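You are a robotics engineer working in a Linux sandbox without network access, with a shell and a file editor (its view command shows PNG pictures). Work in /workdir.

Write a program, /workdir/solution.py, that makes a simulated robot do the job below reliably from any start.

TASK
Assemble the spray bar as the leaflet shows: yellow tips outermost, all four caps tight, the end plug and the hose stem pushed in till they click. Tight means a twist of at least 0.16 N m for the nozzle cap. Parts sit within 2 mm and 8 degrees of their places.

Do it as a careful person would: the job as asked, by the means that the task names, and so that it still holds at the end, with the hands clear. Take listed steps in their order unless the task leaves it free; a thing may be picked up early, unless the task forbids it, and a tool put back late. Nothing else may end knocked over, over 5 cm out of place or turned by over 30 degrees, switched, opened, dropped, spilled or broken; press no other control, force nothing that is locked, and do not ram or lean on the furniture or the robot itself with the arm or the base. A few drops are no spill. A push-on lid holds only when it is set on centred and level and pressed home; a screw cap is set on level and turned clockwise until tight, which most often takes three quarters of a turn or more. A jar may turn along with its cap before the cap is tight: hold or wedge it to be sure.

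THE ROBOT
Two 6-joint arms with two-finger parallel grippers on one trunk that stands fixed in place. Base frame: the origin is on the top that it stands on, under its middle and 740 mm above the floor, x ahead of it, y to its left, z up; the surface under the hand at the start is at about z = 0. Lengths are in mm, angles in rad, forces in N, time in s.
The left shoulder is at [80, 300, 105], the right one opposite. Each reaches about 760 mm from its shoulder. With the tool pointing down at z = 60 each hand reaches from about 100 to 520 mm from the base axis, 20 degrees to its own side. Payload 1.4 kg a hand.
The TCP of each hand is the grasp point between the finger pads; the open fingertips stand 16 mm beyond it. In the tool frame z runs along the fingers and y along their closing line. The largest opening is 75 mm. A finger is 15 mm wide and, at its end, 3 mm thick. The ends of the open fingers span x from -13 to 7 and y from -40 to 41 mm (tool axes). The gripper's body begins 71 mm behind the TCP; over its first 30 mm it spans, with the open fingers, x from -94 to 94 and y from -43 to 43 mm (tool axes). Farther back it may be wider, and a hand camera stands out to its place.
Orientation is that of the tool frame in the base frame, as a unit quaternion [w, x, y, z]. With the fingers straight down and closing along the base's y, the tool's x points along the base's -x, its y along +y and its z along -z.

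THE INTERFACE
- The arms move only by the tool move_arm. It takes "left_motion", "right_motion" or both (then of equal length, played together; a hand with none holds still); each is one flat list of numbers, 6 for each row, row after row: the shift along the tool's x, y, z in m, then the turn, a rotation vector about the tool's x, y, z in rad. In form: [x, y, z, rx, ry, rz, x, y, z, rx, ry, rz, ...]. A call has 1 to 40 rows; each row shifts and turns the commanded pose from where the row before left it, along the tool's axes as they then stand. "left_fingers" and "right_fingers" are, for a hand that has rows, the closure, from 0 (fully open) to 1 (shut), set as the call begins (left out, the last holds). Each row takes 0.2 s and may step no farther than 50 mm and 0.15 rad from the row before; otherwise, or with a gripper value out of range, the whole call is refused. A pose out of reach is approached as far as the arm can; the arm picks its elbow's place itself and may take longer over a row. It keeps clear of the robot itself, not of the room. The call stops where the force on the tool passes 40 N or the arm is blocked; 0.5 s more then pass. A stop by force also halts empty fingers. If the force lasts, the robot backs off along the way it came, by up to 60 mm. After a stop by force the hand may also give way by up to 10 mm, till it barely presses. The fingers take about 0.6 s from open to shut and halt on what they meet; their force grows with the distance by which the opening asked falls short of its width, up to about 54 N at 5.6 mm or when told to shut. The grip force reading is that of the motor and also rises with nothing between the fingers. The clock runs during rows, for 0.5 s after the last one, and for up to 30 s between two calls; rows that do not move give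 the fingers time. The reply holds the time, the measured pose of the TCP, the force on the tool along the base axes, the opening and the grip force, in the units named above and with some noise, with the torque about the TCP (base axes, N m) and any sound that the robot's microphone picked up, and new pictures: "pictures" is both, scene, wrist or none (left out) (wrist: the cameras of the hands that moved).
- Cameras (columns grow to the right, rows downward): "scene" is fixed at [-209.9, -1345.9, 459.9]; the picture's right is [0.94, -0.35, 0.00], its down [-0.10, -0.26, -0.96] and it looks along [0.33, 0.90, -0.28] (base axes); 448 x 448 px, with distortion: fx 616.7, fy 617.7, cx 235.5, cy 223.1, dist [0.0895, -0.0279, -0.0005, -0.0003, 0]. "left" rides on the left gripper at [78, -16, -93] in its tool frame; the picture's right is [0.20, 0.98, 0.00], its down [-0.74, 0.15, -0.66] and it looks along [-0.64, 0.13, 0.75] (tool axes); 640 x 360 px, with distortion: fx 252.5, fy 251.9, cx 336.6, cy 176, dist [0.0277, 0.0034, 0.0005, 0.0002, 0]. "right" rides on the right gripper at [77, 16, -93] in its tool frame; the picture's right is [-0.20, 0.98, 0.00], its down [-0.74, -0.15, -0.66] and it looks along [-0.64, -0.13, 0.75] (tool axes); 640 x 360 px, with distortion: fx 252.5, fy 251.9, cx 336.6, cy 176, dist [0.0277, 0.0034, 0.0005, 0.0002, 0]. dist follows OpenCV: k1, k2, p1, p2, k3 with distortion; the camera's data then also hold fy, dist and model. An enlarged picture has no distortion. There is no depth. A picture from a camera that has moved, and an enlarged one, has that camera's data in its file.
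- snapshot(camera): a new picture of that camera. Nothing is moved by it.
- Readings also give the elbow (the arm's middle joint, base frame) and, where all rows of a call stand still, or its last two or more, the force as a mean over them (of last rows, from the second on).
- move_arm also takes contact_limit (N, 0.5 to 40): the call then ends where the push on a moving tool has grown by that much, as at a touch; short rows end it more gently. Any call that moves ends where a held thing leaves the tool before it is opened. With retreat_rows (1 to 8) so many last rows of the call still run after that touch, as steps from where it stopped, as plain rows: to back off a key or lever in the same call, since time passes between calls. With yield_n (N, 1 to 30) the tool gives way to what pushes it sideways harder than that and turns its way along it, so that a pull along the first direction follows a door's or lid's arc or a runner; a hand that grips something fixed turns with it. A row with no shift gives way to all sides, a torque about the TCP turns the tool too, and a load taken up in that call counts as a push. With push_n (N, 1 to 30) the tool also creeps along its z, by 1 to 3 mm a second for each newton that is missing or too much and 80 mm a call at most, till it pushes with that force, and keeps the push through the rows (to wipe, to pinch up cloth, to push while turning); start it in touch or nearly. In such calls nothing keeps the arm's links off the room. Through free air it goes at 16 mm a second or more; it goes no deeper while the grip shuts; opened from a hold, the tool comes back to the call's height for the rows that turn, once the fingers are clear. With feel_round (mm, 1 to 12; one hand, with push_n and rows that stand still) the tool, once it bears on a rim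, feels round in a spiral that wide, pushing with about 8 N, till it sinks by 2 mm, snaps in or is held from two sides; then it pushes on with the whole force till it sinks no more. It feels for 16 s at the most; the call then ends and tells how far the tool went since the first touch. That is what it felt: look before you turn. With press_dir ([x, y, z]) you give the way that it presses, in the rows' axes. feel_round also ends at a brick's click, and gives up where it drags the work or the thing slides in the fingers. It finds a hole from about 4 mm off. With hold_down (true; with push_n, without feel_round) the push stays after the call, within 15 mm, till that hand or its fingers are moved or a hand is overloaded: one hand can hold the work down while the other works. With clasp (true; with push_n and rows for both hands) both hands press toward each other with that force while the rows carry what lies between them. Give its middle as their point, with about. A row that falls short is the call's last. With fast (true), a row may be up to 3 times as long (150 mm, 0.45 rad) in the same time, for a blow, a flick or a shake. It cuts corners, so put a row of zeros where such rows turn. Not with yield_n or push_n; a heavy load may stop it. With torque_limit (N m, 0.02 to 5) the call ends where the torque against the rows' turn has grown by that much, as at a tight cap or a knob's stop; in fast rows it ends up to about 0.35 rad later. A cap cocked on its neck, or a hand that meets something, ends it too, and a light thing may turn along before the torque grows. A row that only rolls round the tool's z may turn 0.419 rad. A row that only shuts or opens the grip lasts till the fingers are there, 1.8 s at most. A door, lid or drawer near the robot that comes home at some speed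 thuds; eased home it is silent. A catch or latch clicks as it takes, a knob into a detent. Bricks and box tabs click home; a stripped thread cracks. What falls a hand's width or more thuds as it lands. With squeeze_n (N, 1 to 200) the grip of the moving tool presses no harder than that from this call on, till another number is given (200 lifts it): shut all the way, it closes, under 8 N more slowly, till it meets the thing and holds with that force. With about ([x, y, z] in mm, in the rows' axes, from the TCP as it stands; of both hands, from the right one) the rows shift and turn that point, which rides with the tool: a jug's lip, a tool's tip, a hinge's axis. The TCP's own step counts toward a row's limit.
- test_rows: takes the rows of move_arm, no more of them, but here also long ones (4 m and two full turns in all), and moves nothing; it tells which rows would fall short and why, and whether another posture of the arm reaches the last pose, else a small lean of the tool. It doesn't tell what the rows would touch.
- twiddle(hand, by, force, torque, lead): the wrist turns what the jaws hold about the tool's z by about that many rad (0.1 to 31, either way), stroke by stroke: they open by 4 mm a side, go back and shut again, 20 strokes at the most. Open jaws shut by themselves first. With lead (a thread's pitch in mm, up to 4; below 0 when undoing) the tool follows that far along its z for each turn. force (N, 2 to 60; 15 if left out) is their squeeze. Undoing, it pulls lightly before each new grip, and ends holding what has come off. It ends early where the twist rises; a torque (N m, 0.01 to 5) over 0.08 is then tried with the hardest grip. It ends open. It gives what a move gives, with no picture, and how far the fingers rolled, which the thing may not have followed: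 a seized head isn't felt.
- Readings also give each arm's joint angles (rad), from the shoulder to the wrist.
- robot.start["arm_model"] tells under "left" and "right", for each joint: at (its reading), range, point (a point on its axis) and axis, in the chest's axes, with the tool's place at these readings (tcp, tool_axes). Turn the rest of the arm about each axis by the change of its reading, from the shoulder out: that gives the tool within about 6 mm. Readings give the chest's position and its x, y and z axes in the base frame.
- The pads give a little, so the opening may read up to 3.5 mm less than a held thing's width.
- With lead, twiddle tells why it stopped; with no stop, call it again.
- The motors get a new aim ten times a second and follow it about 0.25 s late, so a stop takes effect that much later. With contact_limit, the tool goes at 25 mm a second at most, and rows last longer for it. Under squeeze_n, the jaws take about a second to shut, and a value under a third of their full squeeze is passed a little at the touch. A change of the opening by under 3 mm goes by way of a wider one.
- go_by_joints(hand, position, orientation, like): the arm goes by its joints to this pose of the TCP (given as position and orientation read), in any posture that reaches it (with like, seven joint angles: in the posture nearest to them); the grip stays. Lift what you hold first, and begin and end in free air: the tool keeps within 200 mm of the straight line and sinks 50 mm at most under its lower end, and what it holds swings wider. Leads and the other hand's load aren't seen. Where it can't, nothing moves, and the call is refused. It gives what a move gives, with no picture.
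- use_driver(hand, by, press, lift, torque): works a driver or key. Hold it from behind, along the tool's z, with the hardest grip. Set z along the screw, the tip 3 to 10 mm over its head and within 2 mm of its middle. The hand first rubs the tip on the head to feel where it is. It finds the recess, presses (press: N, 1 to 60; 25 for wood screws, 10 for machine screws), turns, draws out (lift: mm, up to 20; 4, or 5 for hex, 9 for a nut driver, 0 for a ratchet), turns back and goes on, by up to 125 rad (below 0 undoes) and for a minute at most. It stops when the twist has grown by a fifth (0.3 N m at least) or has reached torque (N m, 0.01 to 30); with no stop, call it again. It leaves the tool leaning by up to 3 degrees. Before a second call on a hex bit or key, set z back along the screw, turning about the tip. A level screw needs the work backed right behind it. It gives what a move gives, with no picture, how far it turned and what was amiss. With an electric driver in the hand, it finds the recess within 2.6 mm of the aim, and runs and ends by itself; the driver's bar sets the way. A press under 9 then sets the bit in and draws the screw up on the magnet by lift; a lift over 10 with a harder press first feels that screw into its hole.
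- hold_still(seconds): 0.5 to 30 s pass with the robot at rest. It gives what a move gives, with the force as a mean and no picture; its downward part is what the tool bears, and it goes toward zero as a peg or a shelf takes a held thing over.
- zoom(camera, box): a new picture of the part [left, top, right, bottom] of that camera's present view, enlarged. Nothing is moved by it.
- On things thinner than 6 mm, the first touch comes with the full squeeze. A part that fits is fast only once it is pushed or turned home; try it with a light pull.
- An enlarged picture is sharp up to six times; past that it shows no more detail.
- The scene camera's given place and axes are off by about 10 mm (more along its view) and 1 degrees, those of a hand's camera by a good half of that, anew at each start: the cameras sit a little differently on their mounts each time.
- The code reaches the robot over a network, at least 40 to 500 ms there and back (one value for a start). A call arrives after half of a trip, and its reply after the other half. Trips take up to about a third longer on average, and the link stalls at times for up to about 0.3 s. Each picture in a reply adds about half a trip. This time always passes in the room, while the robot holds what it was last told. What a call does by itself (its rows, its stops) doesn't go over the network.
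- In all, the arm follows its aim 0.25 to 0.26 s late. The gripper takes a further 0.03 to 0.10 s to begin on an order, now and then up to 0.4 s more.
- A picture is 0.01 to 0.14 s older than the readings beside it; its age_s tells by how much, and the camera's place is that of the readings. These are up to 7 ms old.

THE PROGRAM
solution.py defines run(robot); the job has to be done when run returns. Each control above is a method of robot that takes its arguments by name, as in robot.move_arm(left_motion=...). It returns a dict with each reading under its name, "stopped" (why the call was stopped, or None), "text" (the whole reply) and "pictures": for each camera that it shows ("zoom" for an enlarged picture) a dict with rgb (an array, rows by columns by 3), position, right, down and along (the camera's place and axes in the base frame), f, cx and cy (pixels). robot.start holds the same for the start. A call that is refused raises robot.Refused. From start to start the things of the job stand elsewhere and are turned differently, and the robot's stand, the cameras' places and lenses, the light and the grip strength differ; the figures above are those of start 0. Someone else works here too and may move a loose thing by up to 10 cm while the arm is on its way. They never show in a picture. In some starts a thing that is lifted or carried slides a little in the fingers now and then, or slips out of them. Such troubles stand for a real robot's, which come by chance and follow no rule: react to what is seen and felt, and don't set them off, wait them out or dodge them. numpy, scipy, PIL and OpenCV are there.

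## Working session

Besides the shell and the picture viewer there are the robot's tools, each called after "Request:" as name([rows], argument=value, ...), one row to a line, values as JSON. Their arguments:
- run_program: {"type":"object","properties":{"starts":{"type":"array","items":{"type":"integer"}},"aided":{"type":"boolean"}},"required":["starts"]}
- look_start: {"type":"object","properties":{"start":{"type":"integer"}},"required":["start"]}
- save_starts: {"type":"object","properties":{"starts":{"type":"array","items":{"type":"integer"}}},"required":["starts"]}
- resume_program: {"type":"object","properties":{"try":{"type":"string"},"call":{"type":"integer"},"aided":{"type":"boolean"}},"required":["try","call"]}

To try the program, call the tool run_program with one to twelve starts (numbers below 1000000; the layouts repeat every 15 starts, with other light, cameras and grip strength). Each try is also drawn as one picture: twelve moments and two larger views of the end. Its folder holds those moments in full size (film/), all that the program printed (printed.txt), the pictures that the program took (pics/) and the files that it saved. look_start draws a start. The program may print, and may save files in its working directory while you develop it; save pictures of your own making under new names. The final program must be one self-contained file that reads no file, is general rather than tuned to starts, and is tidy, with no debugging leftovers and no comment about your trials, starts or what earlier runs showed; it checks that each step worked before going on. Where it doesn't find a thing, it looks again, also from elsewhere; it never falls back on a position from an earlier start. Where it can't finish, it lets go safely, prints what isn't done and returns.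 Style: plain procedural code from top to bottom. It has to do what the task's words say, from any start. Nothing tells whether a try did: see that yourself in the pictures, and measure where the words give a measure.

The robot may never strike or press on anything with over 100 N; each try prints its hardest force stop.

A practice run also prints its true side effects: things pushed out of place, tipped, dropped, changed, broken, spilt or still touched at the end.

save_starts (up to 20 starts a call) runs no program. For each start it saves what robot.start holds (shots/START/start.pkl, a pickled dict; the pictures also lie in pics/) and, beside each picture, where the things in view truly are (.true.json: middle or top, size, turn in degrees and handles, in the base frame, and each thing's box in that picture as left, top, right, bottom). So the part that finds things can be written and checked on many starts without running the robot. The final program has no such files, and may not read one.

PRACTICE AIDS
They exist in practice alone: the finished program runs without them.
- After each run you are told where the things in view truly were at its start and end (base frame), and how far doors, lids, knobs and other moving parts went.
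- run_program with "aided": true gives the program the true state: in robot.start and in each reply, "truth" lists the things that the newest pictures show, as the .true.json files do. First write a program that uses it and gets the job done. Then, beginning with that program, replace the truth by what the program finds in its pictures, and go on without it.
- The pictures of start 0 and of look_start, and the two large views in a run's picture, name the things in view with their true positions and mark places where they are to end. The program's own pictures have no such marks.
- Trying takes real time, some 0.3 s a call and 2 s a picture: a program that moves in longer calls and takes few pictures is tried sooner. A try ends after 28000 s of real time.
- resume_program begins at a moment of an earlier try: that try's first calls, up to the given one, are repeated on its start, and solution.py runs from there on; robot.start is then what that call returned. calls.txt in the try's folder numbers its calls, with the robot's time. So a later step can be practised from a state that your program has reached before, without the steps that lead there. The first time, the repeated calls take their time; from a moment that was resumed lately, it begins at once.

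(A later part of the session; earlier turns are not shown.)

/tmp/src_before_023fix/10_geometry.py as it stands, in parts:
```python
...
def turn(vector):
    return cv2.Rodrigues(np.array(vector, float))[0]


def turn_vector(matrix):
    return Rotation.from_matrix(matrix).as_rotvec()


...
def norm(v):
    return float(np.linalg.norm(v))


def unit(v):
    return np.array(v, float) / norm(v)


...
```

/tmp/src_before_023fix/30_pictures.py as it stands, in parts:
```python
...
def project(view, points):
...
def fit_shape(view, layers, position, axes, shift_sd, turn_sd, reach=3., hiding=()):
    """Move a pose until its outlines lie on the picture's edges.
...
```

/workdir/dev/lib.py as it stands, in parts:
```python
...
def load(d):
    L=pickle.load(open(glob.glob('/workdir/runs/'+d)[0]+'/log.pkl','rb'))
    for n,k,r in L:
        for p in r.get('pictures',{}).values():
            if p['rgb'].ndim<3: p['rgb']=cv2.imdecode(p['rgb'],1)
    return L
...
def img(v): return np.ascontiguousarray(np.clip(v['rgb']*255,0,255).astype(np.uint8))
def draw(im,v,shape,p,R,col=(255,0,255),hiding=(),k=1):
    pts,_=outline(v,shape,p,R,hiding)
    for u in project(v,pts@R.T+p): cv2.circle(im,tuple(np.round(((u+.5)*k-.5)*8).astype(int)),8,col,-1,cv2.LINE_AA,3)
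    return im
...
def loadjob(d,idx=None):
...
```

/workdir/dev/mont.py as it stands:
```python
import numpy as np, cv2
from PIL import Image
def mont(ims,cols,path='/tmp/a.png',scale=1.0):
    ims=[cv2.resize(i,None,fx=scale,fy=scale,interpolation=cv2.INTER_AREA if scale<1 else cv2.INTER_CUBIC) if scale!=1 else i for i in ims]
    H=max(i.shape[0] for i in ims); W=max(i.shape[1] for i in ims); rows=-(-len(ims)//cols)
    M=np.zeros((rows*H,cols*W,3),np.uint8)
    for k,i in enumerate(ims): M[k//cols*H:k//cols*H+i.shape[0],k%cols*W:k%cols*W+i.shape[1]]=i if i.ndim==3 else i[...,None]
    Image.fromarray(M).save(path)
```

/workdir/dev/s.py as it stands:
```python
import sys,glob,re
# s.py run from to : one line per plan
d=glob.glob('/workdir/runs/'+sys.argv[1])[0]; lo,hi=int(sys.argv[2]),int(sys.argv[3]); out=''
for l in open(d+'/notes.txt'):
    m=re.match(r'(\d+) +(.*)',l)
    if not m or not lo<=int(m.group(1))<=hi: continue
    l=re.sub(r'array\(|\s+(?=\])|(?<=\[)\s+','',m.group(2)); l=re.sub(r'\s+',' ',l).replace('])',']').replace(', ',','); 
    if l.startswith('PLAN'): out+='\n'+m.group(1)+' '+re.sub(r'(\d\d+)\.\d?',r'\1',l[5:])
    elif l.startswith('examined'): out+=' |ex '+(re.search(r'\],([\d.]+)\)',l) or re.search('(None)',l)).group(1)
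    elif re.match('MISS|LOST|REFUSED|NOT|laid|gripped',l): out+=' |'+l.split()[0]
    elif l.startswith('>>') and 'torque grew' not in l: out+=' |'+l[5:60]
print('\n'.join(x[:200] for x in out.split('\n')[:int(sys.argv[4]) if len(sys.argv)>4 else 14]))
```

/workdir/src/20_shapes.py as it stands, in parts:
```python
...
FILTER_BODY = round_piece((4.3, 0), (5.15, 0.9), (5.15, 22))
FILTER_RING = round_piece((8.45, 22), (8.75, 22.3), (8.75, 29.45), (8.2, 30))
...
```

```bash
cd /workdir; python dev/s.py 024_start53 165 200 50; cat dev/m.py; cat dev/lib.py
```

```text
 |laid
167 green [277 52 6.3] [0.9 0.5 0.2] (5.9,'left',0.0,1.1,1,[338,-247,54]) 1.7 |ex 0.99 |gripped |MISS
181 green [275 53 5.5] [0.8 0.5 0.2] (7.9,'left',0.0,1.27,1,[338,-247,54]) 1.7 |ex None |MISS |LOST
import sys,glob,cv2,numpy as np
# m.py cols run:sel,sel run:sel ...   (sel = call number, call range a-b, or name; 'n.name' for both)
n=int(sys.argv[1]); sel=[]
for arg in sys.argv[2:]:
    run,what=arg.split(':'); fs=sorted(glob.glob(glob.glob('/workdir/runs/'+run)[0]+'/dbg_*.jpg'))
    for a in what.split(','):
        num,_,name=a.partition('.') if a[0].isdigit() else ('0-9999','',a)
        lo,_,hi=num.partition('-')
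        sel+=[f for f in fs if int(lo)<=int(f.split('dbg_')[1].split('_')[1])<=int(hi or lo) and name in f.split('dbg_')[1]]
w=min(1500//n,500); h=w*9//16
ims=[cv2.resize(cv2.imread(f),(w,h),interpolation=cv2.INTER_AREA) for f in sel]
while len(ims)%n: ims.append(np.zeros((h,w,3),np.uint8))
cv2.imwrite('/tmp/m.png',np.vstack([np.hstack(ims[i:i+n]) for i in range(0,len(ims),n)])); print(len(sel))
import glob,pickle,sys,time
sys.path.insert(0,'/workdir/dev')
for f in sorted(glob.glob('/workdir/src/*.py')): exec(compile(open(f).read(),f,'exec'))
from mont import mont
np.set_printoptions(precision=2, suppress=True, linewidth=170)
def note(*a): pass
def show(*a): pass
def truth_near(*a): pass
def load(d):
    L=pickle.load(open(glob.glob('/workdir/runs/'+d)[0]+'/log.pkl','rb'))
    for n,k,r in L:
        for p in r.get('pictures',{}).values():
            if p['rgb'].ndim<3: p['rgb']=cv2.imdecode(p['rgb'],1)
    return L
def rawview(p,white=None):
    rgb=p['rgb']; white=white_of(rgb) if white is None else white
    return dict(rgb=rgb.astype(np.float32)*np.float32(0.6/white),white=white,place=np.array(p['position'],float),axes=Rotation.from_matrix(np.array([p['right'],p['down'],p['along']],float).T).as_matrix(),
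        f=np.array([p['f'],p.get('fy',p['f'])],float),centre=np.array([p['cx'],p['cy']],float),dist=np.array(p.get('dist',np.zeros(5)),float),cache={})
def img(v): return np.ascontiguousarray(np.clip(v['rgb']*255,0,255).astype(np.uint8))
def draw(im,v,shape,p,R,col=(255,0,255),hiding=(),k=1):
    pts,_=outline(v,shape,p,R,hiding)
    for u in project(v,pts@R.T+p): cv2.circle(im,tuple(np.round(((u+.5)*k-.5)*8).astype(int)),8,col,-1,cv2.LINE_AA,3)
    return im
def frame(axis,spin=0.):
    z=unit(axis); x=np.cross([0,1.,0],z) if abs(z[2])>0.9 else np.cross(UP,z); x=unit(x)
    return np.c_[x,np.cross(z,x),z]@rot_z(spin)
def views(L):
    out=[]; wh={}
    for i,(n,k,r) in enumerate(L):
        for c,p in r.get('pictures',{}).items():
            h=k['camera'] if c=='zoom' else c
            if h=='scene': continue
            v=rawview(p,wh.get(h) if c=='zoom' else None); wh[h]=v['white']
            R=v['axes']@camera_axes(h).T; v['qcam']=inverse(h,v['place']-R@CAMERA_PLACE[h],R,-0.05)
            if c!='zoom': v['qtool']=inverse(h,*read_pose(r,h),-0.05)
            v.update(hand=h,i=i,zoom=c=='zoom',truth=r.get('truth'),p=p); out.append(v)
    return out
def truths(L):
    T={}
    for n,k,r in L:
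        for t in r.get('truth',[]): T[tuple(t['centre'])]=t
    return list(T.values())
def survey_views(s):
    L=load(f'00[78]_start{s}'); V=[v for v in views(L) if not v['zoom'] and v['qcam'] is not None and v['i']<=19]
    for v in V: v['q']=v['qcam']; v['slopes']=camera_slopes(v['hand'],v['q'])
    return L,V
def mosaic(V,z,xs,ys):
    G=np.stack(np.meshgrid(xs,ys,indexing='ij')+[np.full((len(xs),len(ys)),z)],-1) if False else np.dstack([*np.meshgrid(xs,ys,indexing='ij'),np.full((len(xs),len(ys)),float(z))])
    S=[]
    for h in SIDE:
        W=[v for v in V if v['hand']==h]; fm=cv2.dilate((np.percentile([v['rgb'].mean(2) for v in W],80,axis=0)<0.42).astype(np.uint8),np.ones((9,9)))
        for v in W:
            u=project(v,G).astype(np.float32); im=cv2.remap(v['rgb'],u[...,0],u[...,1],cv2.INTER_LINEAR)
            d=G-v['place']; ok=in_picture(v,u)&(cv2.remap(fm,u[...,0],u[...,1],cv2.INTER_NEAREST)==0)&((d@v['axes'][:,2])>30)&(-d[...,2]/np.linalg.norm(d,axis=2)>0.6)
            im[~ok]=np.nan; S.append(im)
    import warnings; warnings.simplefilter('ignore')
    return np.nan_to_num(np.nanmedian(S,0))
def mapped(s):
    L,V=survey_views(s); S=[x for v in V for x in spots_of(v)]
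    job=dict(errors=rough_errors(V,S),prior={h:(np.zeros(len(ERROR_SD)),ERROR_SD.copy()) for h in SIDE}); settle_views(job['errors'],V)
    job['marks']=[mark_of(g) for g in gather(S) if len(g)>1]
    adjust(job,3); job['m']=[measure_mount(job,h,V) for h in SIDE]; adjust(job,6); settle_views(job['errors'],V)
    return L,V,job
def loadjob(d,idx=None):
    L=load(d); job=pickle.load(open(glob.glob('/workdir/runs/'+d)[0]+'/job.pkl','rb')); V=[]
    job.setdefault('mount',{h:(CAMERA_PLACE[h],camera_axes(h)) for h in SIDE}); job.setdefault('misses',[]); job.setdefault('refused',{h:[] for h in SIDE})
    for i,(n,k,r) in enumerate(L):
        if idx is not None and i not in idx: continue
        for c,p in r.get('pictures',{}).items():
            h=k['camera'] if c=='zoom' else c
            if h=='scene': continue
            v=view_of(job,h,p,job['lens'][h]['white'] if c=='zoom' else None); v.update(i=i,zoom=c=='zoom'); V.append(v)
    return L,V,job
def label(im,t): cv2.putText(im,str(t),(5,22),0,0.7,(255,0,255),2); return im
def joint_fit(W,make,p0,pos,axes,free_sd,view_sd=0.3,iters=5,reach=3):
    """make(params)->layers; shared position + per-view shift"""
    from scipy.optimize import least_squares
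    p=np.array(p0,float); n=len(p); pos=np.array(pos,float); off=np.zeros((len(W),3))
    def sd(h,P):
        e=np.roll(h,-1,0)-h; l=np.linalg.norm(e,axis=1,keepdims=True); k=l[:,0]>1e-6; nn=np.c_[e[:,1],-e[:,0]][k]/l[k]; return (P@nn.T-(h[k]*nn).sum(1)).max(1)
    for it in range(iters):
        Ed=[]
        for v,o in zip(W,off):
            sc=v['f'][0]/((pos-v['place'])@v['axes'][:,2]); e=[]
            for sh,col,lo,hi in make(p):
                pt,nr=outline(v,sh,pos+o,axes); k=(pt[:,2]>=lo)&(pt[:,2]<=hi); pt,nr=pt[k],nr[k]
                if len(pt)==0: e.append(np.zeros((0,2))); continue
                u=project(v,pt@axes.T+pos+o); of,fl=find_edges(tint(v,col),u,nr,max(reach*0.55**it,0.6)*sc); k=fl>0.25*np.percentile(fl,70)
                e.append((u+nr*of[:,None])[k])
            Ed.append((sc,e))
        def res(x):
            out=[(x[:n]-p0)/free_sd,x[n+3:]/view_sd]; Ly=make(x[:n])
            for j,(v,(sc,e)) in enumerate(zip(W,Ed)):
                P=x[n:n+3]+x[n+3+3*j:n+6+3*j]
                for (sh,*_),ee in zip(Ly,e):
                    if len(ee): out.append(np.min([sd(hull_of(v,pc@axes.T+P)[1],ee) for pc in sh],0)/sc/0.1)
            return np.concatenate(out)
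        o=least_squares(res,np.r_[p,pos,off.ravel()],loss='soft_l1',f_scale=1.0+2*(it<2),max_nfev=8,diff_step=None); p=o.x[:n]; pos=o.x[n:n+3]; off=o.x[n+3:].reshape(-1,3)
    ims=[]
    for v,o_ in zip(W,off):
        im=img(v)
        for sh,*_ in make(p): draw(im,v,sh,pos+o_,axes)
        ims.append(im)
    return p,pos,off,ims,np.median(abs(o.fun))*0.1
def drawbox(im,v,c,R,lo,hi,col=(255,0,255),k=1):
    P=box_piece(*zip(lo,hi))@R.T+c
    for i in range(8):
        for j in (1,2,4):
            if not i&j:
                X=np.linspace(P[i],P[i|j],12)
                if ((X-v['place'])@v['axes'][:,2]).min()>20: cv2.polylines(im,[np.round(((project(v,X)+.5)*k-.5)*8).astype(np.int32)],False,col,1,cv2.LINE_AA,3)
```

```bash
cd /workdir; awk '$1>=165 && $1<=230' runs/024_start53/notes.txt | cut -c1-220; python dev/m.py 3 024_start53:160-185
```

```text
167 laid down [277.   52.6   6.3] [0.9 0.5 0.2]
167 PLAN green [277.   52.6   6.3] [0.9 0.5 0.2] (5.9, 'left', 0.0, 1.1, 1, array([ 338.2, -247.4,   54. ])) 1.7
170  examined (array([274.4,  54.9,   5. ]), array([0.8, 0.5, 0.2]), 0.99) [('filter', [288, 62, 7], 81)]
172   pick miss [ 2.3 -1.4  1.1]
174   pick miss [-1.8  0.7 -1.5]
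176   pick miss [-0.1 -0.3 -0.7]
178   at grip [-0.4 -1.1  0.7]
179   gripped 0.2 32.8 [ 4.5  0.  10.7]
181 MISS
181 PLAN green [275.2  53.7   5.5] [0.8 0.5 0.2] (7.9, 'left', 0.0, 1.27, 1, array([ 338.2, -247.4,   54. ])) 1.7
184  examined None []
184 MISS
184 LOST None
205 green 1 [(array([240.,  80.,  10.]), 10)]
205 yellow 2 [(array([ 403., -229.,   12.]), 10), (array([ 148., -380.,   13.]), 7)]
205 red 2 [(array([412., -98.,  10.]), 11), (array([134., -59.,  13.]), 11)]
205 black 4 [(array([286., -12.,  11.]), 10.0), (array([ 344., -460.,   11.]), 10.0), (array([514., 100.,  11.]), 9.8), (array([  48., -446.,   11.]), 9.3)]
205 orange 1 [(array([266., 130.,  10.]), 8)]
205 blue 1 [(array([ 288., -544.,   11.]), 10)]
205 PLAN green [224.6  80.   10.1] [1. 0. 0.] False 0.0
208  examined (array([267.2,  77.3,   6.1]), array([-1. ,  0. ,  0.2]), 1.0) [('filter', [252, 79, 7], 81)]
208 PLAN green [267.2  77.3   6.1] [-1.   0.   0.2] (6.1, 'right', 0.0, 1.29, 1, array([ 338.2, -247.4,   54. ])) 2.1
213  examined (array([263.9,  80.7,   3.3]), array([-1. ,  0. ,  0.2]), 0.81) [('filter', [252, 79, 7], 81)]
215   pick miss [0.4 1.8 2.8]
217   pick miss [-0.6 -1.1 -0.7]
219   at grip [ 0.3 -1.4 -0.9]
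220   gripped 16.4 27.3 [ 2.8 -0.  12.2]
224   held [ 1.4 -0.5  2.2] [-0.2  2.4 -1. ] 0.75 69
224   goal [ 339.1 -246.5   54. ] 1.0 51 26
224   aside [-1.3 -0.7  0. ] gap 17.4 askew 1.4
226   held [ 0.7  0.3 -1.9] [1.3 1.4 1.8] 0.76 62
226   goal [ 338.3 -248.2   53.6] 1.0 48 1
226   aside [-0.9 -0.1  0. ] gap 4.3 askew 2.1
228   held [ 0.   0.1 -0.1] [ 0.1  0.6 -5. ] 0.74 60
228   goal [ 338.6 -247.6   53.5] 0.96 45 1
228   aside [-1.3 -0.6  0. ] gap 5.3 askew 0.7
230   held [ 0.   0.  -0.1] [0.  0.2 1.2] 0.74 60
230   goal [ 338.5 -247.4   53.7] 1.0 46 1
230   aside [ 0.8 -0.1  0. ] gap 4.9 askew 0.3
7
```

View /tmp/m.png

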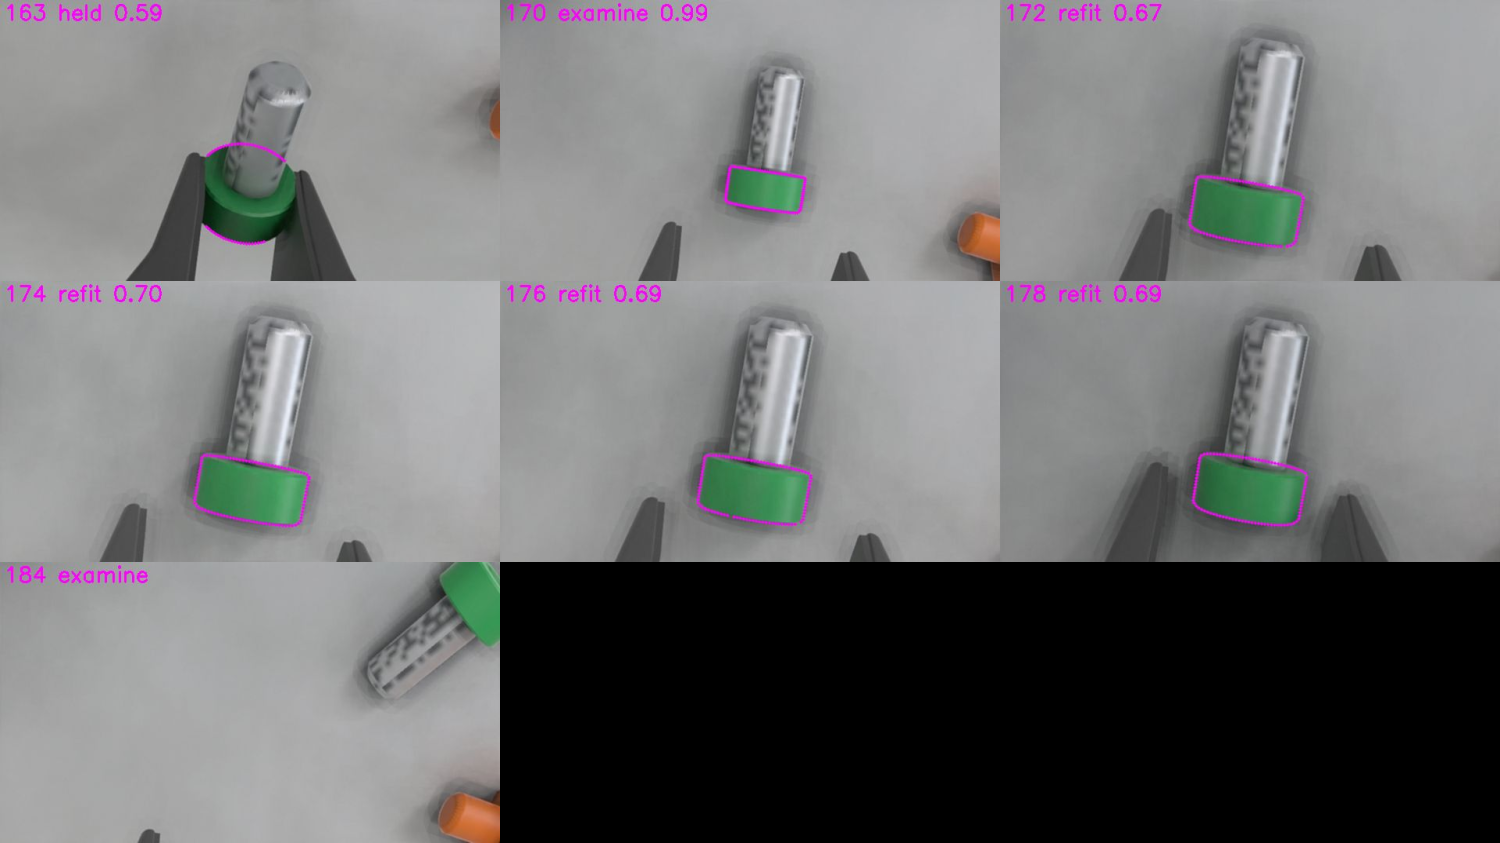

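```bash
cd /workdir; awk '$1>=150 && $1<=180' runs/024_start38/notes.txt | cut -c1-200; awk '$1>=170 && $1<=190' runs/024_start68/notes.txt | cut -c1-200; python dev/m.py 3 024_start38:162.held,163.held,167.held 024_start68:175-179.held
```

```text
151   pick miss [2.  0.8 2. ]
153   pick miss [-1.8  0.1 -1.9]
155   pick miss [-0.   0.1 -1.1]
157   at grip [-0.3  0.1 -0.2]
158   gripped 16.8 27.4 [ 4.   0.  11.6]
162   held [-7.4  1.1  8.9] [  2.3 -23.5  -1.1] 0.74 68
162   goal [ 341.9 -251.8   59.9] 0.94 46 26
162   aside [ 4.2 -7.3  0. ] gap 21.0 askew 23.4
163   held [-0.2  0.   0.2] [ 0.  -0.2 -0.6] 0.78 70
163   goal [ 342.  -251.8   60. ] 0.94 49 1
163   aside [ 4.5 -7.4  0. ] gap 21.1 askew 23.5
164   held [-0.1  0.   0.1] [ 0.1 -0.1 -0.3] 0.77 69
164   goal [ 341.9 -251.8   60. ] 0.93 48 1
164   aside [ 4.6 -7.5  0. ] gap 21.1 askew 23.6
165   held [ 0. -0. -0.] [-0.  -0.1  0.5] 0.78 70
165   goal [ 341.9 -251.8   60. ] 0.93 48 1
165   aside [ 4.6 -7.5  0. ] gap 21.1 askew 23.7
166   held [-0.  0.  0.] [0.1 0.1 0.2] 0.78 70
166   goal [ 342.  -251.8   60. ] 0.93 48 1
166   aside [ 4.7 -7.6  0. ] gap 21.1 askew 23.6
167   held [-0.  0.  0.] [-0.  -0.1  0.9] 0.78 70
167   goal [ 342.  -251.8   60. ] 0.94 49 1
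167   aside [ 4.7 -7.5  0. ] gap 21.1 askew 23.7
167 MISS
171   held [ 0.6 -0.  -0.9] [-0.2  0.3  1. ] 0.69 63
175 laid down [ 130.5 -144.2    5.4] [-0.  0.  1.]
170   at grip [-0.9 -0.9 -0.8]
171   gripped 16.5 27.8 [ 4.3  0.  13.5]
175   held [-6.3  1.1  8. ] [ 1.1 -8.2 -2. ] 0.85 75
175   goal [ 341.3 -251.3   60.5] 1.0 50 26
175   aside [ 4.5 -5.8  0. ] gap 23.9 askew 9.0
177   held [ 0.1  0.  -0.4] [-0.5  0.   2.5] 0.74 65
177   goal [ 342.3 -252.6   60.3] 1.0 49 1
177   aside [-1.9  2.1  0. ] gap 6.6 askew 0.7
179   held [ 1.2 -0.2 -1.1] [-0.2  2.   2.4] 0.82 72
179   goal [ 342.4 -252.4   60.4] 0.85 42 1
179   aside [-0.8  1.4  0. ] gap 4.1 askew 2.2
181   held [-0.1  0.  -0.3] [ 0.2 -2.  -4.2] 0.75 64
181   goal [ 342.3 -252.3   60.4] 0.95 38 1
181   aside [ 0.1 -2.1  0. ] gap 1.7 askew 2.0
183   held [ 0.1 -0.1  0.3] [-0.4  1.8  0.1] 0.78 68
183   goal [ 342.3 -252.5   60.5] 1.0 50 1
183   aside [-0.8  1.5  0. ] gap 8.7 askew 1.7
185   held [ 0.1 -0.  -0.6] [ 0.3 -1.9 -0. ] 0.8 70
185   goal [ 343.  -253.2   60.6] 1.0 38 1
185   aside [-0.4  1.1  0. ] gap 1.7 askew 1.6
186   set in 12.9 [0.2, -1.0, 2.2]
187   set in 10.3 [0.5, -0.9, 4.6]
188   set in 9.0 [-0.7, 2.0, 6.2]
189   set in 7.8 [-2.4, 5.0, 9.1]
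6
```

View /tmp/m.png

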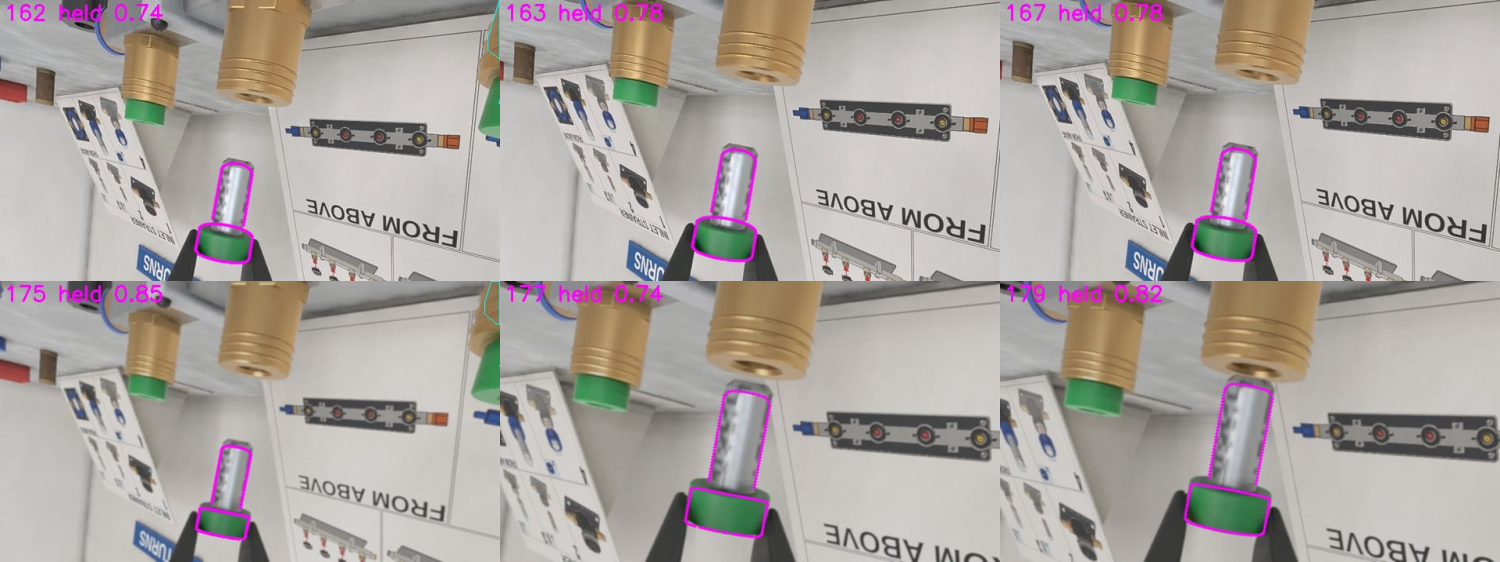

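```bash
cd /workdir; cat > /tmp/t1.py <<'E'
exec(open('/workdir/dev/lib.py').read())
import re,os
rows=[]
for d in sorted(glob.glob('/workdir/runs/024_*')):
    name=os.path.basename(d); F=pickle.load(open(d+'/fits.pkl','rb'))
    N=[l for l in open(d+'/notes.txt')]
    firsts=[]; g=False
    for l in N:
        if 'gripped' in l: g=True
        elif ' held [' in l and g:
            g=False; v=[np.array(x.split(),float) for x in re.findall(r'\[([^\]]*)\]',l)]; firsts.append((int(l.split()[0]),v))
    sel=[(f,v) for i,v in firsts for f in F if f['i']==i and f['name']=='held' and f['colours']==['any','green']]
    if not sel: continue
    L,V,job=loadjob(name,{f['i'] for f,_ in sel})
    for f,v in sel:
        view=[w for w in V if w['i']==f['i']][0]; view.update(place=f['place'],axes=f['axes'])
        pos=f['fit']['position']-v[0]; ax=f['fit']['axes']@turn(np.radians(v[1])).T
        rows.append((name,f['i'],view,pos,ax))
pickle.dump(rows,open('/tmp/side.pkl','wb')); print(len(rows))
E
python /tmp/t1.py
cat > /tmp/t2.py <<'E'
exec(open('/workdir/dev/lib.py').read())
rows=pickle.load(open('/tmp/side.pkl','rb')); ims=[]
for name,i,view,pos,ax in rows:
    print(name,i,round(unit(view['place']-pos-26*ax[:,2])@ax[:,2],2))
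    for tag,layers,reach in (('now',[([FILTER_BODY],'any',0,20),([FILTER_RING],'green',0,30)],2.),
        ('sides',[([FILTER_BODY],'any',2,20),([FILTER_RING],'green',0,30)],2.),
        ('shaded',[([FILTER_BODY],'any',2,20),([FILTER_RING],'lit or shaded green',0,30)],2.),
        ('shaded3',[([FILTER_BODY],'any',2,20),([FILTER_RING],'lit or shaded green',0,30)],3.),
        ('nounder',[([FILTER_BODY],'any',2,20),([FILTER_RING],'green',22.5,30)],3.)):
        fit=fit_shape(view,layers,pos,ax,(1.5,1,1.5),(0.015,0.02,0.1),reach,[])
        print('   ',tag,fit['position']+26*fit['axes'][:,2]-pos-26*ax[:,2],np.degrees(turn_vector(ax.T@fit['axes']))[:2],round(fit['match'],2),round(fit['seen']))
        if tag=='shaded3':
            im=img(view)
            for sh,*_ in layers: draw(im,view,sh,fit['position'],fit['axes'])
            u=project(view,fit['position']+15*fit['axes'][:,2]).astype(int); im=np.pad(im,((200,200),(200,200),(0,0)))[u[1]+200-150:u[1]+200+150,u[0]+200-120:u[0]+200+120]; ims.append(im)
while len(ims)%6: ims.append(ims[0]*0)
cv2.imwrite('/tmp/m.png',np.vstack([np.hstack(ims[i:i+6]) for i in range(0,len(ims),6)])[...,::-1])
E
python /tmp/t2.py
```

```text
5
024_start38 162 -0.17
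    now [-0.39  0.14  0.59] [-1.11  2.29] 0.64 54
    sides [-1.41  0.42  1.95] [-0.05  2.97] 0.69 51
    shaded [ 0.75  0.29 -1.36] [-0.11  1.31] 0.59 45
    shaded3 [ 0.66  0.29 -1.22] [-0.06  1.4 ] 0.6 46
    nounder [-3.36  0.79  4.08] [-0.74  1.29] 0.92 50
024_start38 261 -0.11
    now [ 0.19  0.2  -0.63] [-1.11 -4.03] 0.74 62
    sides [-0.7  -0.03  0.59] [-0.74 -4.09] 0.86 62
    shaded [-0.98 -0.1   1.11] [-0.51 -2.38] 0.79 58
    shaded3 [-1.76 -0.45  2.23] [ 0.06 -2.16] 0.79 58
    nounder [-1.46 -0.48  2.6 ] [0.26 0.33] 0.86 62
024_start53 224 -0.34
    now [-1.49 -0.63  0.63] [ 0.49 -1.14] 0.49 40
    sides [-1.38 -0.73  1.68] [ 0.48 -0.06] 0.42 30
    shaded [-1.93 -0.82  1.97] [ 0.63 -0.06] 0.34 24
    shaded3 [ 1.92 -0.59  1.43] [1.19 2.85] 0.74 54
    nounder [ 0.73 -0.76  2.73] [0.66 0.86] 0.8 43
024_start68 175 -0.17
    now [-0.27  0.17  1.23] [-0.61  0.89] 0.61 52
    sides [-2.29  0.69  4.07] [-0.64  2.32] 0.83 60
    shaded [-1.23  0.55  2.24] [-0.21  1.82] 0.7 51
    shaded3 [-1.09  0.56  2.02] [-0.19  1.62] 0.59 44
    nounder [-3.11  0.87  4.91] [-0.69  1.25] 0.97 54
024_start83 298 -0.31
    now [0.81 0.36 1.21] [-0.58 -0.7 ] 0.67 55
    sides [-0.49  0.04  3.  ] [-0.04  0.15] 0.7 50
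    shaded [-0.23  0.09  2.48] [-0.13 -0.18] 0.69 50
    shaded3 [-0.64  0.14  3.08] [0.47 0.12] 0.69 50
    nounder [-2.11 -0.3   4.94] [ 0.48 -0.34] 0.88 47
```

View /tmp/m.png

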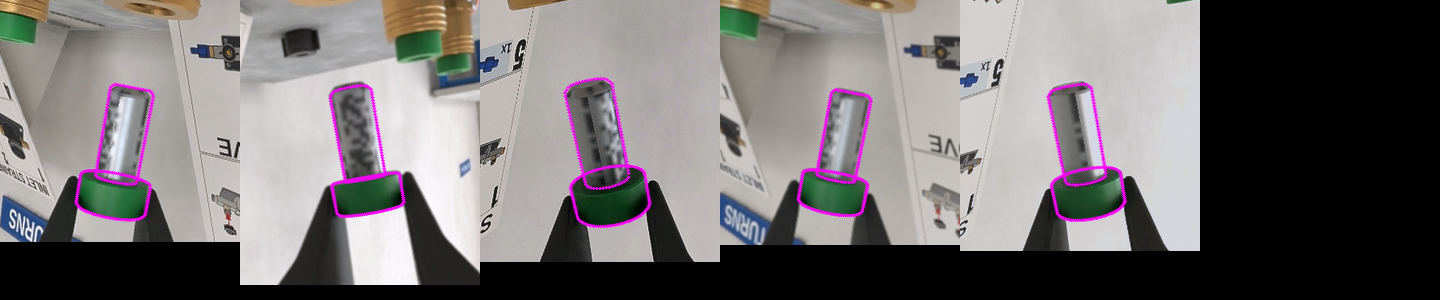

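```bash
cd /workdir; cat > /tmp/t2.py <<'E'
exec(open('/workdir/dev/lib.py').read())
rows=pickle.load(open('/tmp/side.pkl','rb')); ims=[]
for name,i,view,pos,ax in rows:
    print(name,i,round(unit(view['place']-pos-26*ax[:,2])@ax[:,2],2))
    for sb,sr,sd in ((1,1,1.5),(1,1,0.6),(0.95,0.97,1.5),(0.95,0.97,0.8),(0.95,0.95,0.8),(0.95,1,0.8),(1,0.96,0.8)):
        layers=[([FILTER_BODY*[sb,sb,1]],'any',2,20),([FILTER_RING*[sr,sr,1]],'green',22.5,30)]
        fit=fit_shape(view,layers,pos,ax,(sd,1,sd),(0.015,0.02,0.1),3.,[])
        print('   ',(sb,sr,sd),fit['position']+26*fit['axes'][:,2]-pos-26*ax[:,2],np.degrees(turn_vector(ax.T@fit['axes']))[:2],round(fit['match'],2),round(fit['seen']))
E
python /tmp/t2.py; awk '$1>=189 && $1<=215' runs/024_start68/notes.txt | cut -c1-200
```

```text
024_start38 162 -0.17
    (1, 1, 1.5) [-3.36  0.79  4.08] [-0.74  1.29] 0.92 50
    (1, 1, 0.6) [-1.19  0.37  1.54] [0.15 2.35] 0.7 50
    (0.95, 0.97, 1.5) [-0.61  0.28  0.53] [-0.56  1.2 ] 0.94 52
    (0.95, 0.97, 0.8) [-0.56  0.27  0.46] [-0.56  1.23] 0.94 52
    (0.95, 0.95, 0.8) [-0.59  0.28  0.37] [-0.58  0.95] 0.9 49
    (0.95, 1, 0.8) [-1.03  0.29  1.29] [-0.43  1.98] 0.92 52
    (1, 0.96, 0.8) [-0.71  0.48  0.59] [-0.31  1.1 ] 0.68 37
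024_start38 261 -0.11
    (1, 1, 1.5) [-1.46 -0.48  2.6 ] [0.26 0.33] 0.86 62
    (1, 1, 0.6) [-0.02 -0.01  0.57] [-0.17  0.16] 0.77 45
    (0.95, 0.97, 1.5) [ 0.99 -0.02 -0.89] [0.01 0.24] 0.82 47
    (0.95, 0.97, 0.8) [ 0.65 -0.1  -0.42] [0.05 0.19] 0.78 45
    (0.95, 0.95, 0.8) [ 0.54 -0.26 -0.33] [0.5  0.13] 0.77 43
    (0.95, 1, 0.8) [ 0.4  -0.    0.07] [-0.5   0.57] 0.82 48
    (1, 0.96, 0.8) [-0.31  0.05  0.84] [-0.52 -0.03] 0.69 38
024_start53 224 -0.34
    (1, 1, 1.5) [ 0.73 -0.76  2.73] [0.66 0.86] 0.8 43
    (1, 1, 0.6) [ 1.04 -0.7   2.44] [0.72 1.62] 0.81 43
    (0.95, 0.97, 1.5) [ 0.63 -1.    2.6 ] [0.59 0.5 ] 0.72 39
    (0.95, 0.97, 0.8) [ 0.98 -0.91  2.2 ] [0.61 0.81] 0.69 36
    (0.95, 0.95, 0.8) [ 1.2  -0.85  1.82] [0.51 0.74] 0.71 36
    (0.95, 1, 0.8) [ 1.2  -0.7   2.19] [0.03 1.35] 0.76 40
    (1, 0.96, 0.8) [ 0.62 -0.76  2.69] [0.77 1.37] 0.75 39
024_start68 175 -0.17
    (1, 1, 1.5) [-3.11  0.87  4.91] [-0.69  1.25] 0.97 54
    (1, 1, 0.6) [-0.92  0.4   2.37] [-0.05  2.76] 0.8 46
    (0.95, 0.97, 1.5) [0.09 0.2  0.69] [-0.34  1.14] 0.96 54
    (0.95, 0.97, 0.8) [0.08 0.2  0.68] [-0.34  1.1 ] 0.96 53
    (0.95, 0.95, 0.8) [0.23 0.2  0.34] [-0.49  0.6 ] 0.94 53
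    (0.95, 1, 0.8) [-0.54  0.31  1.69] [-0.36  1.75] 0.91 64
    (1, 0.96, 0.8) [-0.48  0.52  1.52] [-0.4   1.84] 0.67 37
024_start83 298 -0.31
    (1, 1, 1.5) [-2.11 -0.3   4.94] [ 0.48 -0.34] 0.88 47
    (1, 1, 0.6) [0.54 0.25 1.73] [-0.24  0.46] 0.71 39
    (0.95, 0.97, 1.5) [1.   0.26 0.8 ] [ 0.53 -0.9 ] 0.89 49
    (0.95, 0.97, 0.8) [1.05 0.26 0.77] [ 0.54 -0.76] 0.9 49
    (0.95, 0.95, 0.8) [1.23 0.25 0.36] [ 0.68 -1.25] 0.9 49
    (0.95, 1, 0.8) [1.02 0.4  0.96] [ 0.05 -0.59] 0.91 49
    (1, 0.96, 0.8) [0.94 0.08 0.93] [ 0.25 -0.3 ] 0.65 35
189   set in 7.8 [-2.4, 5.0, 9.1]
191   held [ 2.6 -0.6 -2.4] [ -1.5   6.5 -13.7] 0.73 64
191   goal [ 342.7 -253.5   59.2] 0.86 32 1
191   aside [ 2.4 -4.1  0. ] gap -11.6 askew 1.4
193   held [-0.6  0.3  1. ] [ 1.7 -5.3 -3.4] 0.78 71
193   goal [ 342.2 -252.4   60. ] 0.98 39 1
193   aside [ 2.6 -4.   0. ] gap -14.1 askew 3.9
195   held [-0.6  0.6  2.6] [0.8 0.2 7. ] 0.79 67
195   goal [ 342.5 -252.4   60.3] 1.0 38 1
195   aside [-3.4  6.5  0. ] gap -0.6 askew 2.3
197   held [-1.9  0.3  2.6] [-0.1  0.5 -5.3] 0.77 64
197   goal [ 342.2 -252.7   60.4] 1.0 51 1
197   aside [ 1.4 -3.2  0. ] gap 4.5 askew 0.6
199   held [-0.1 -0.1  0.1] [-0.2  0.1  0.3] 0.71 62
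199   goal [ 342.9 -253.1   60.6] 1.0 36 1
199   aside [0.6 0.2 0. ] gap -0.1 askew 0.3
200   set in 11.3 [0.2, -1.6, 1.7]
201   set in 7.1 [0.7, -1.1, 3.0]
202   set in 3.1 [-0.1, -0.6, 3.1]
203   set in -2.1 [-1.0, 0.7, 3.8]
206   seated True [-0.8 -0.3 -0.1] [('filter', [340, -249, 69], 0)]
209 PLAN yellow [ 147.5 -381.     0. ] [0. 0. 1.] (3.5, 'right', 4.71, 0.0, 0, array([ 338.4, -326. ,   78. ])) 2.7
212  examined (array([ 137.3, -382.9,   13.3]), array([ 1. ,  0.1, -0.3]), 1.0) [('ay tip', [149, -383, 8], 104)]
```

```bash
cd /workdir; for d in runs/01[6-9]_* runs/02*; do if [ -f $d/notes.txt ]; then n=$(grep -c "left the tool" $d/notes.txt); if [ $n -gt 0 ]; then echo $d; grep -n -B12 "left the tool" $d/notes.txt | grep -E "PLAN|left the tool" | cut -c1-170; fi; fi; done; ls runs | grep -cE "^0(1[6-9]|2)"
```

```text
runs/019_start22
711-762 PLAN blue [ 236.9 -198.2    9.3] [ 0.4 -0.9  0. ] (10.7, 'right', 3.14, -1.42, 'blue', array([ 331.4, -213.4,   40. ])) 45.7
722:773    >> ['hardest press of base, trunk or arm so far: 46 N', 'stops so far: 5, the hardest at 40 N', 'stopped in row 7 (right hand): the held thing left the tool; t
726-775 PLAN blue [ 235.3 -198.5    8.8] [ 0.4 -0.9  0. ] (10.3, 'right', 0.0, 1.72, None, array([ 104.5, -140. ,    9.9])) 68.5
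737:786    >> ['hardest press of base, trunk or arm so far: 46 N', 'stops so far: 5, the hardest at 40 N', 'stopped in row 7 (right hand): the held thing left the tool; t
807:844    >> ['hardest press of base, trunk or arm so far: 46 N', 'stops so far: 6, the hardest at 40 N', 'stopped in row 7 (right hand): the held thing left the tool; t
57
```

```bash
cd /workdir; for d in runs/019_* runs/02*; do if [ -f $d/notes.txt ]; then awk -v d=$d '/PLAN/{p=$3; g=0} /gripped/{g=$3} /thud/{print d, $1, p, g, "THUD"} /LOST/{print d, $1, p, g, $0}' $d/notes.txt | cut -c1-160; fi; done; echo; grep -h " held \[" runs/02[134]*/notes.txt | python -c "
import sys,re,numpy as np
v=[np.array(re.findall(r'\[([^\]]*)\]',l)[0].split(),float) for l in sys.stdin]; n=np.linalg.norm(v,axis=1); print(len(n),[(t,int((n>t).sum())) for t in (2,3,5,8)])"
```

```text
runs/019_start22 540 blue 22.5 540 LOST None
runs/019_start22 566 blue 0 566 LOST None
runs/019_start22 633 blue 0 633 LOST None
runs/019_start22 736 blue 19.2 736 LOST None
runs/019_start22 807 blue 0 807 LOST None
runs/019_start22 854 blue 0 854 LOST None
runs/019_start25 332 black 0 332 LOST None
runs/021_start15 23 green 0 23 LOST None
runs/021_start23 565 black 0 565 LOST None
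runs/021_start27 65 green 0 65 LOST None
runs/021_start28 344 black 0 344 LOST None
runs/021_start29 227 black 0 227 LOST None
runs/023_start21 181 red 0 181 LOST None
runs/023_start30 475 blue 0 475 LOST None
runs/023_start31 395 orange 0 395 LOST None
runs/023_start32 23 green 0 23 LOST None
runs/023_start33 140 yellow 0 140 LOST None
runs/023_start36 45 green 0 45 LOST None
runs/023_start38 368 yellow 0 368 LOST None
runs/023_start38 650 yellow 0 650 LOST None
runs/023_start39 23 green 0 23 LOST None
runs/024_start21 192 red 0 192 LOST None
runs/024_start53 184 green 0 184 LOST None

1106 [(2, 72), (3, 31), (5, 10), (8, 7)]
```

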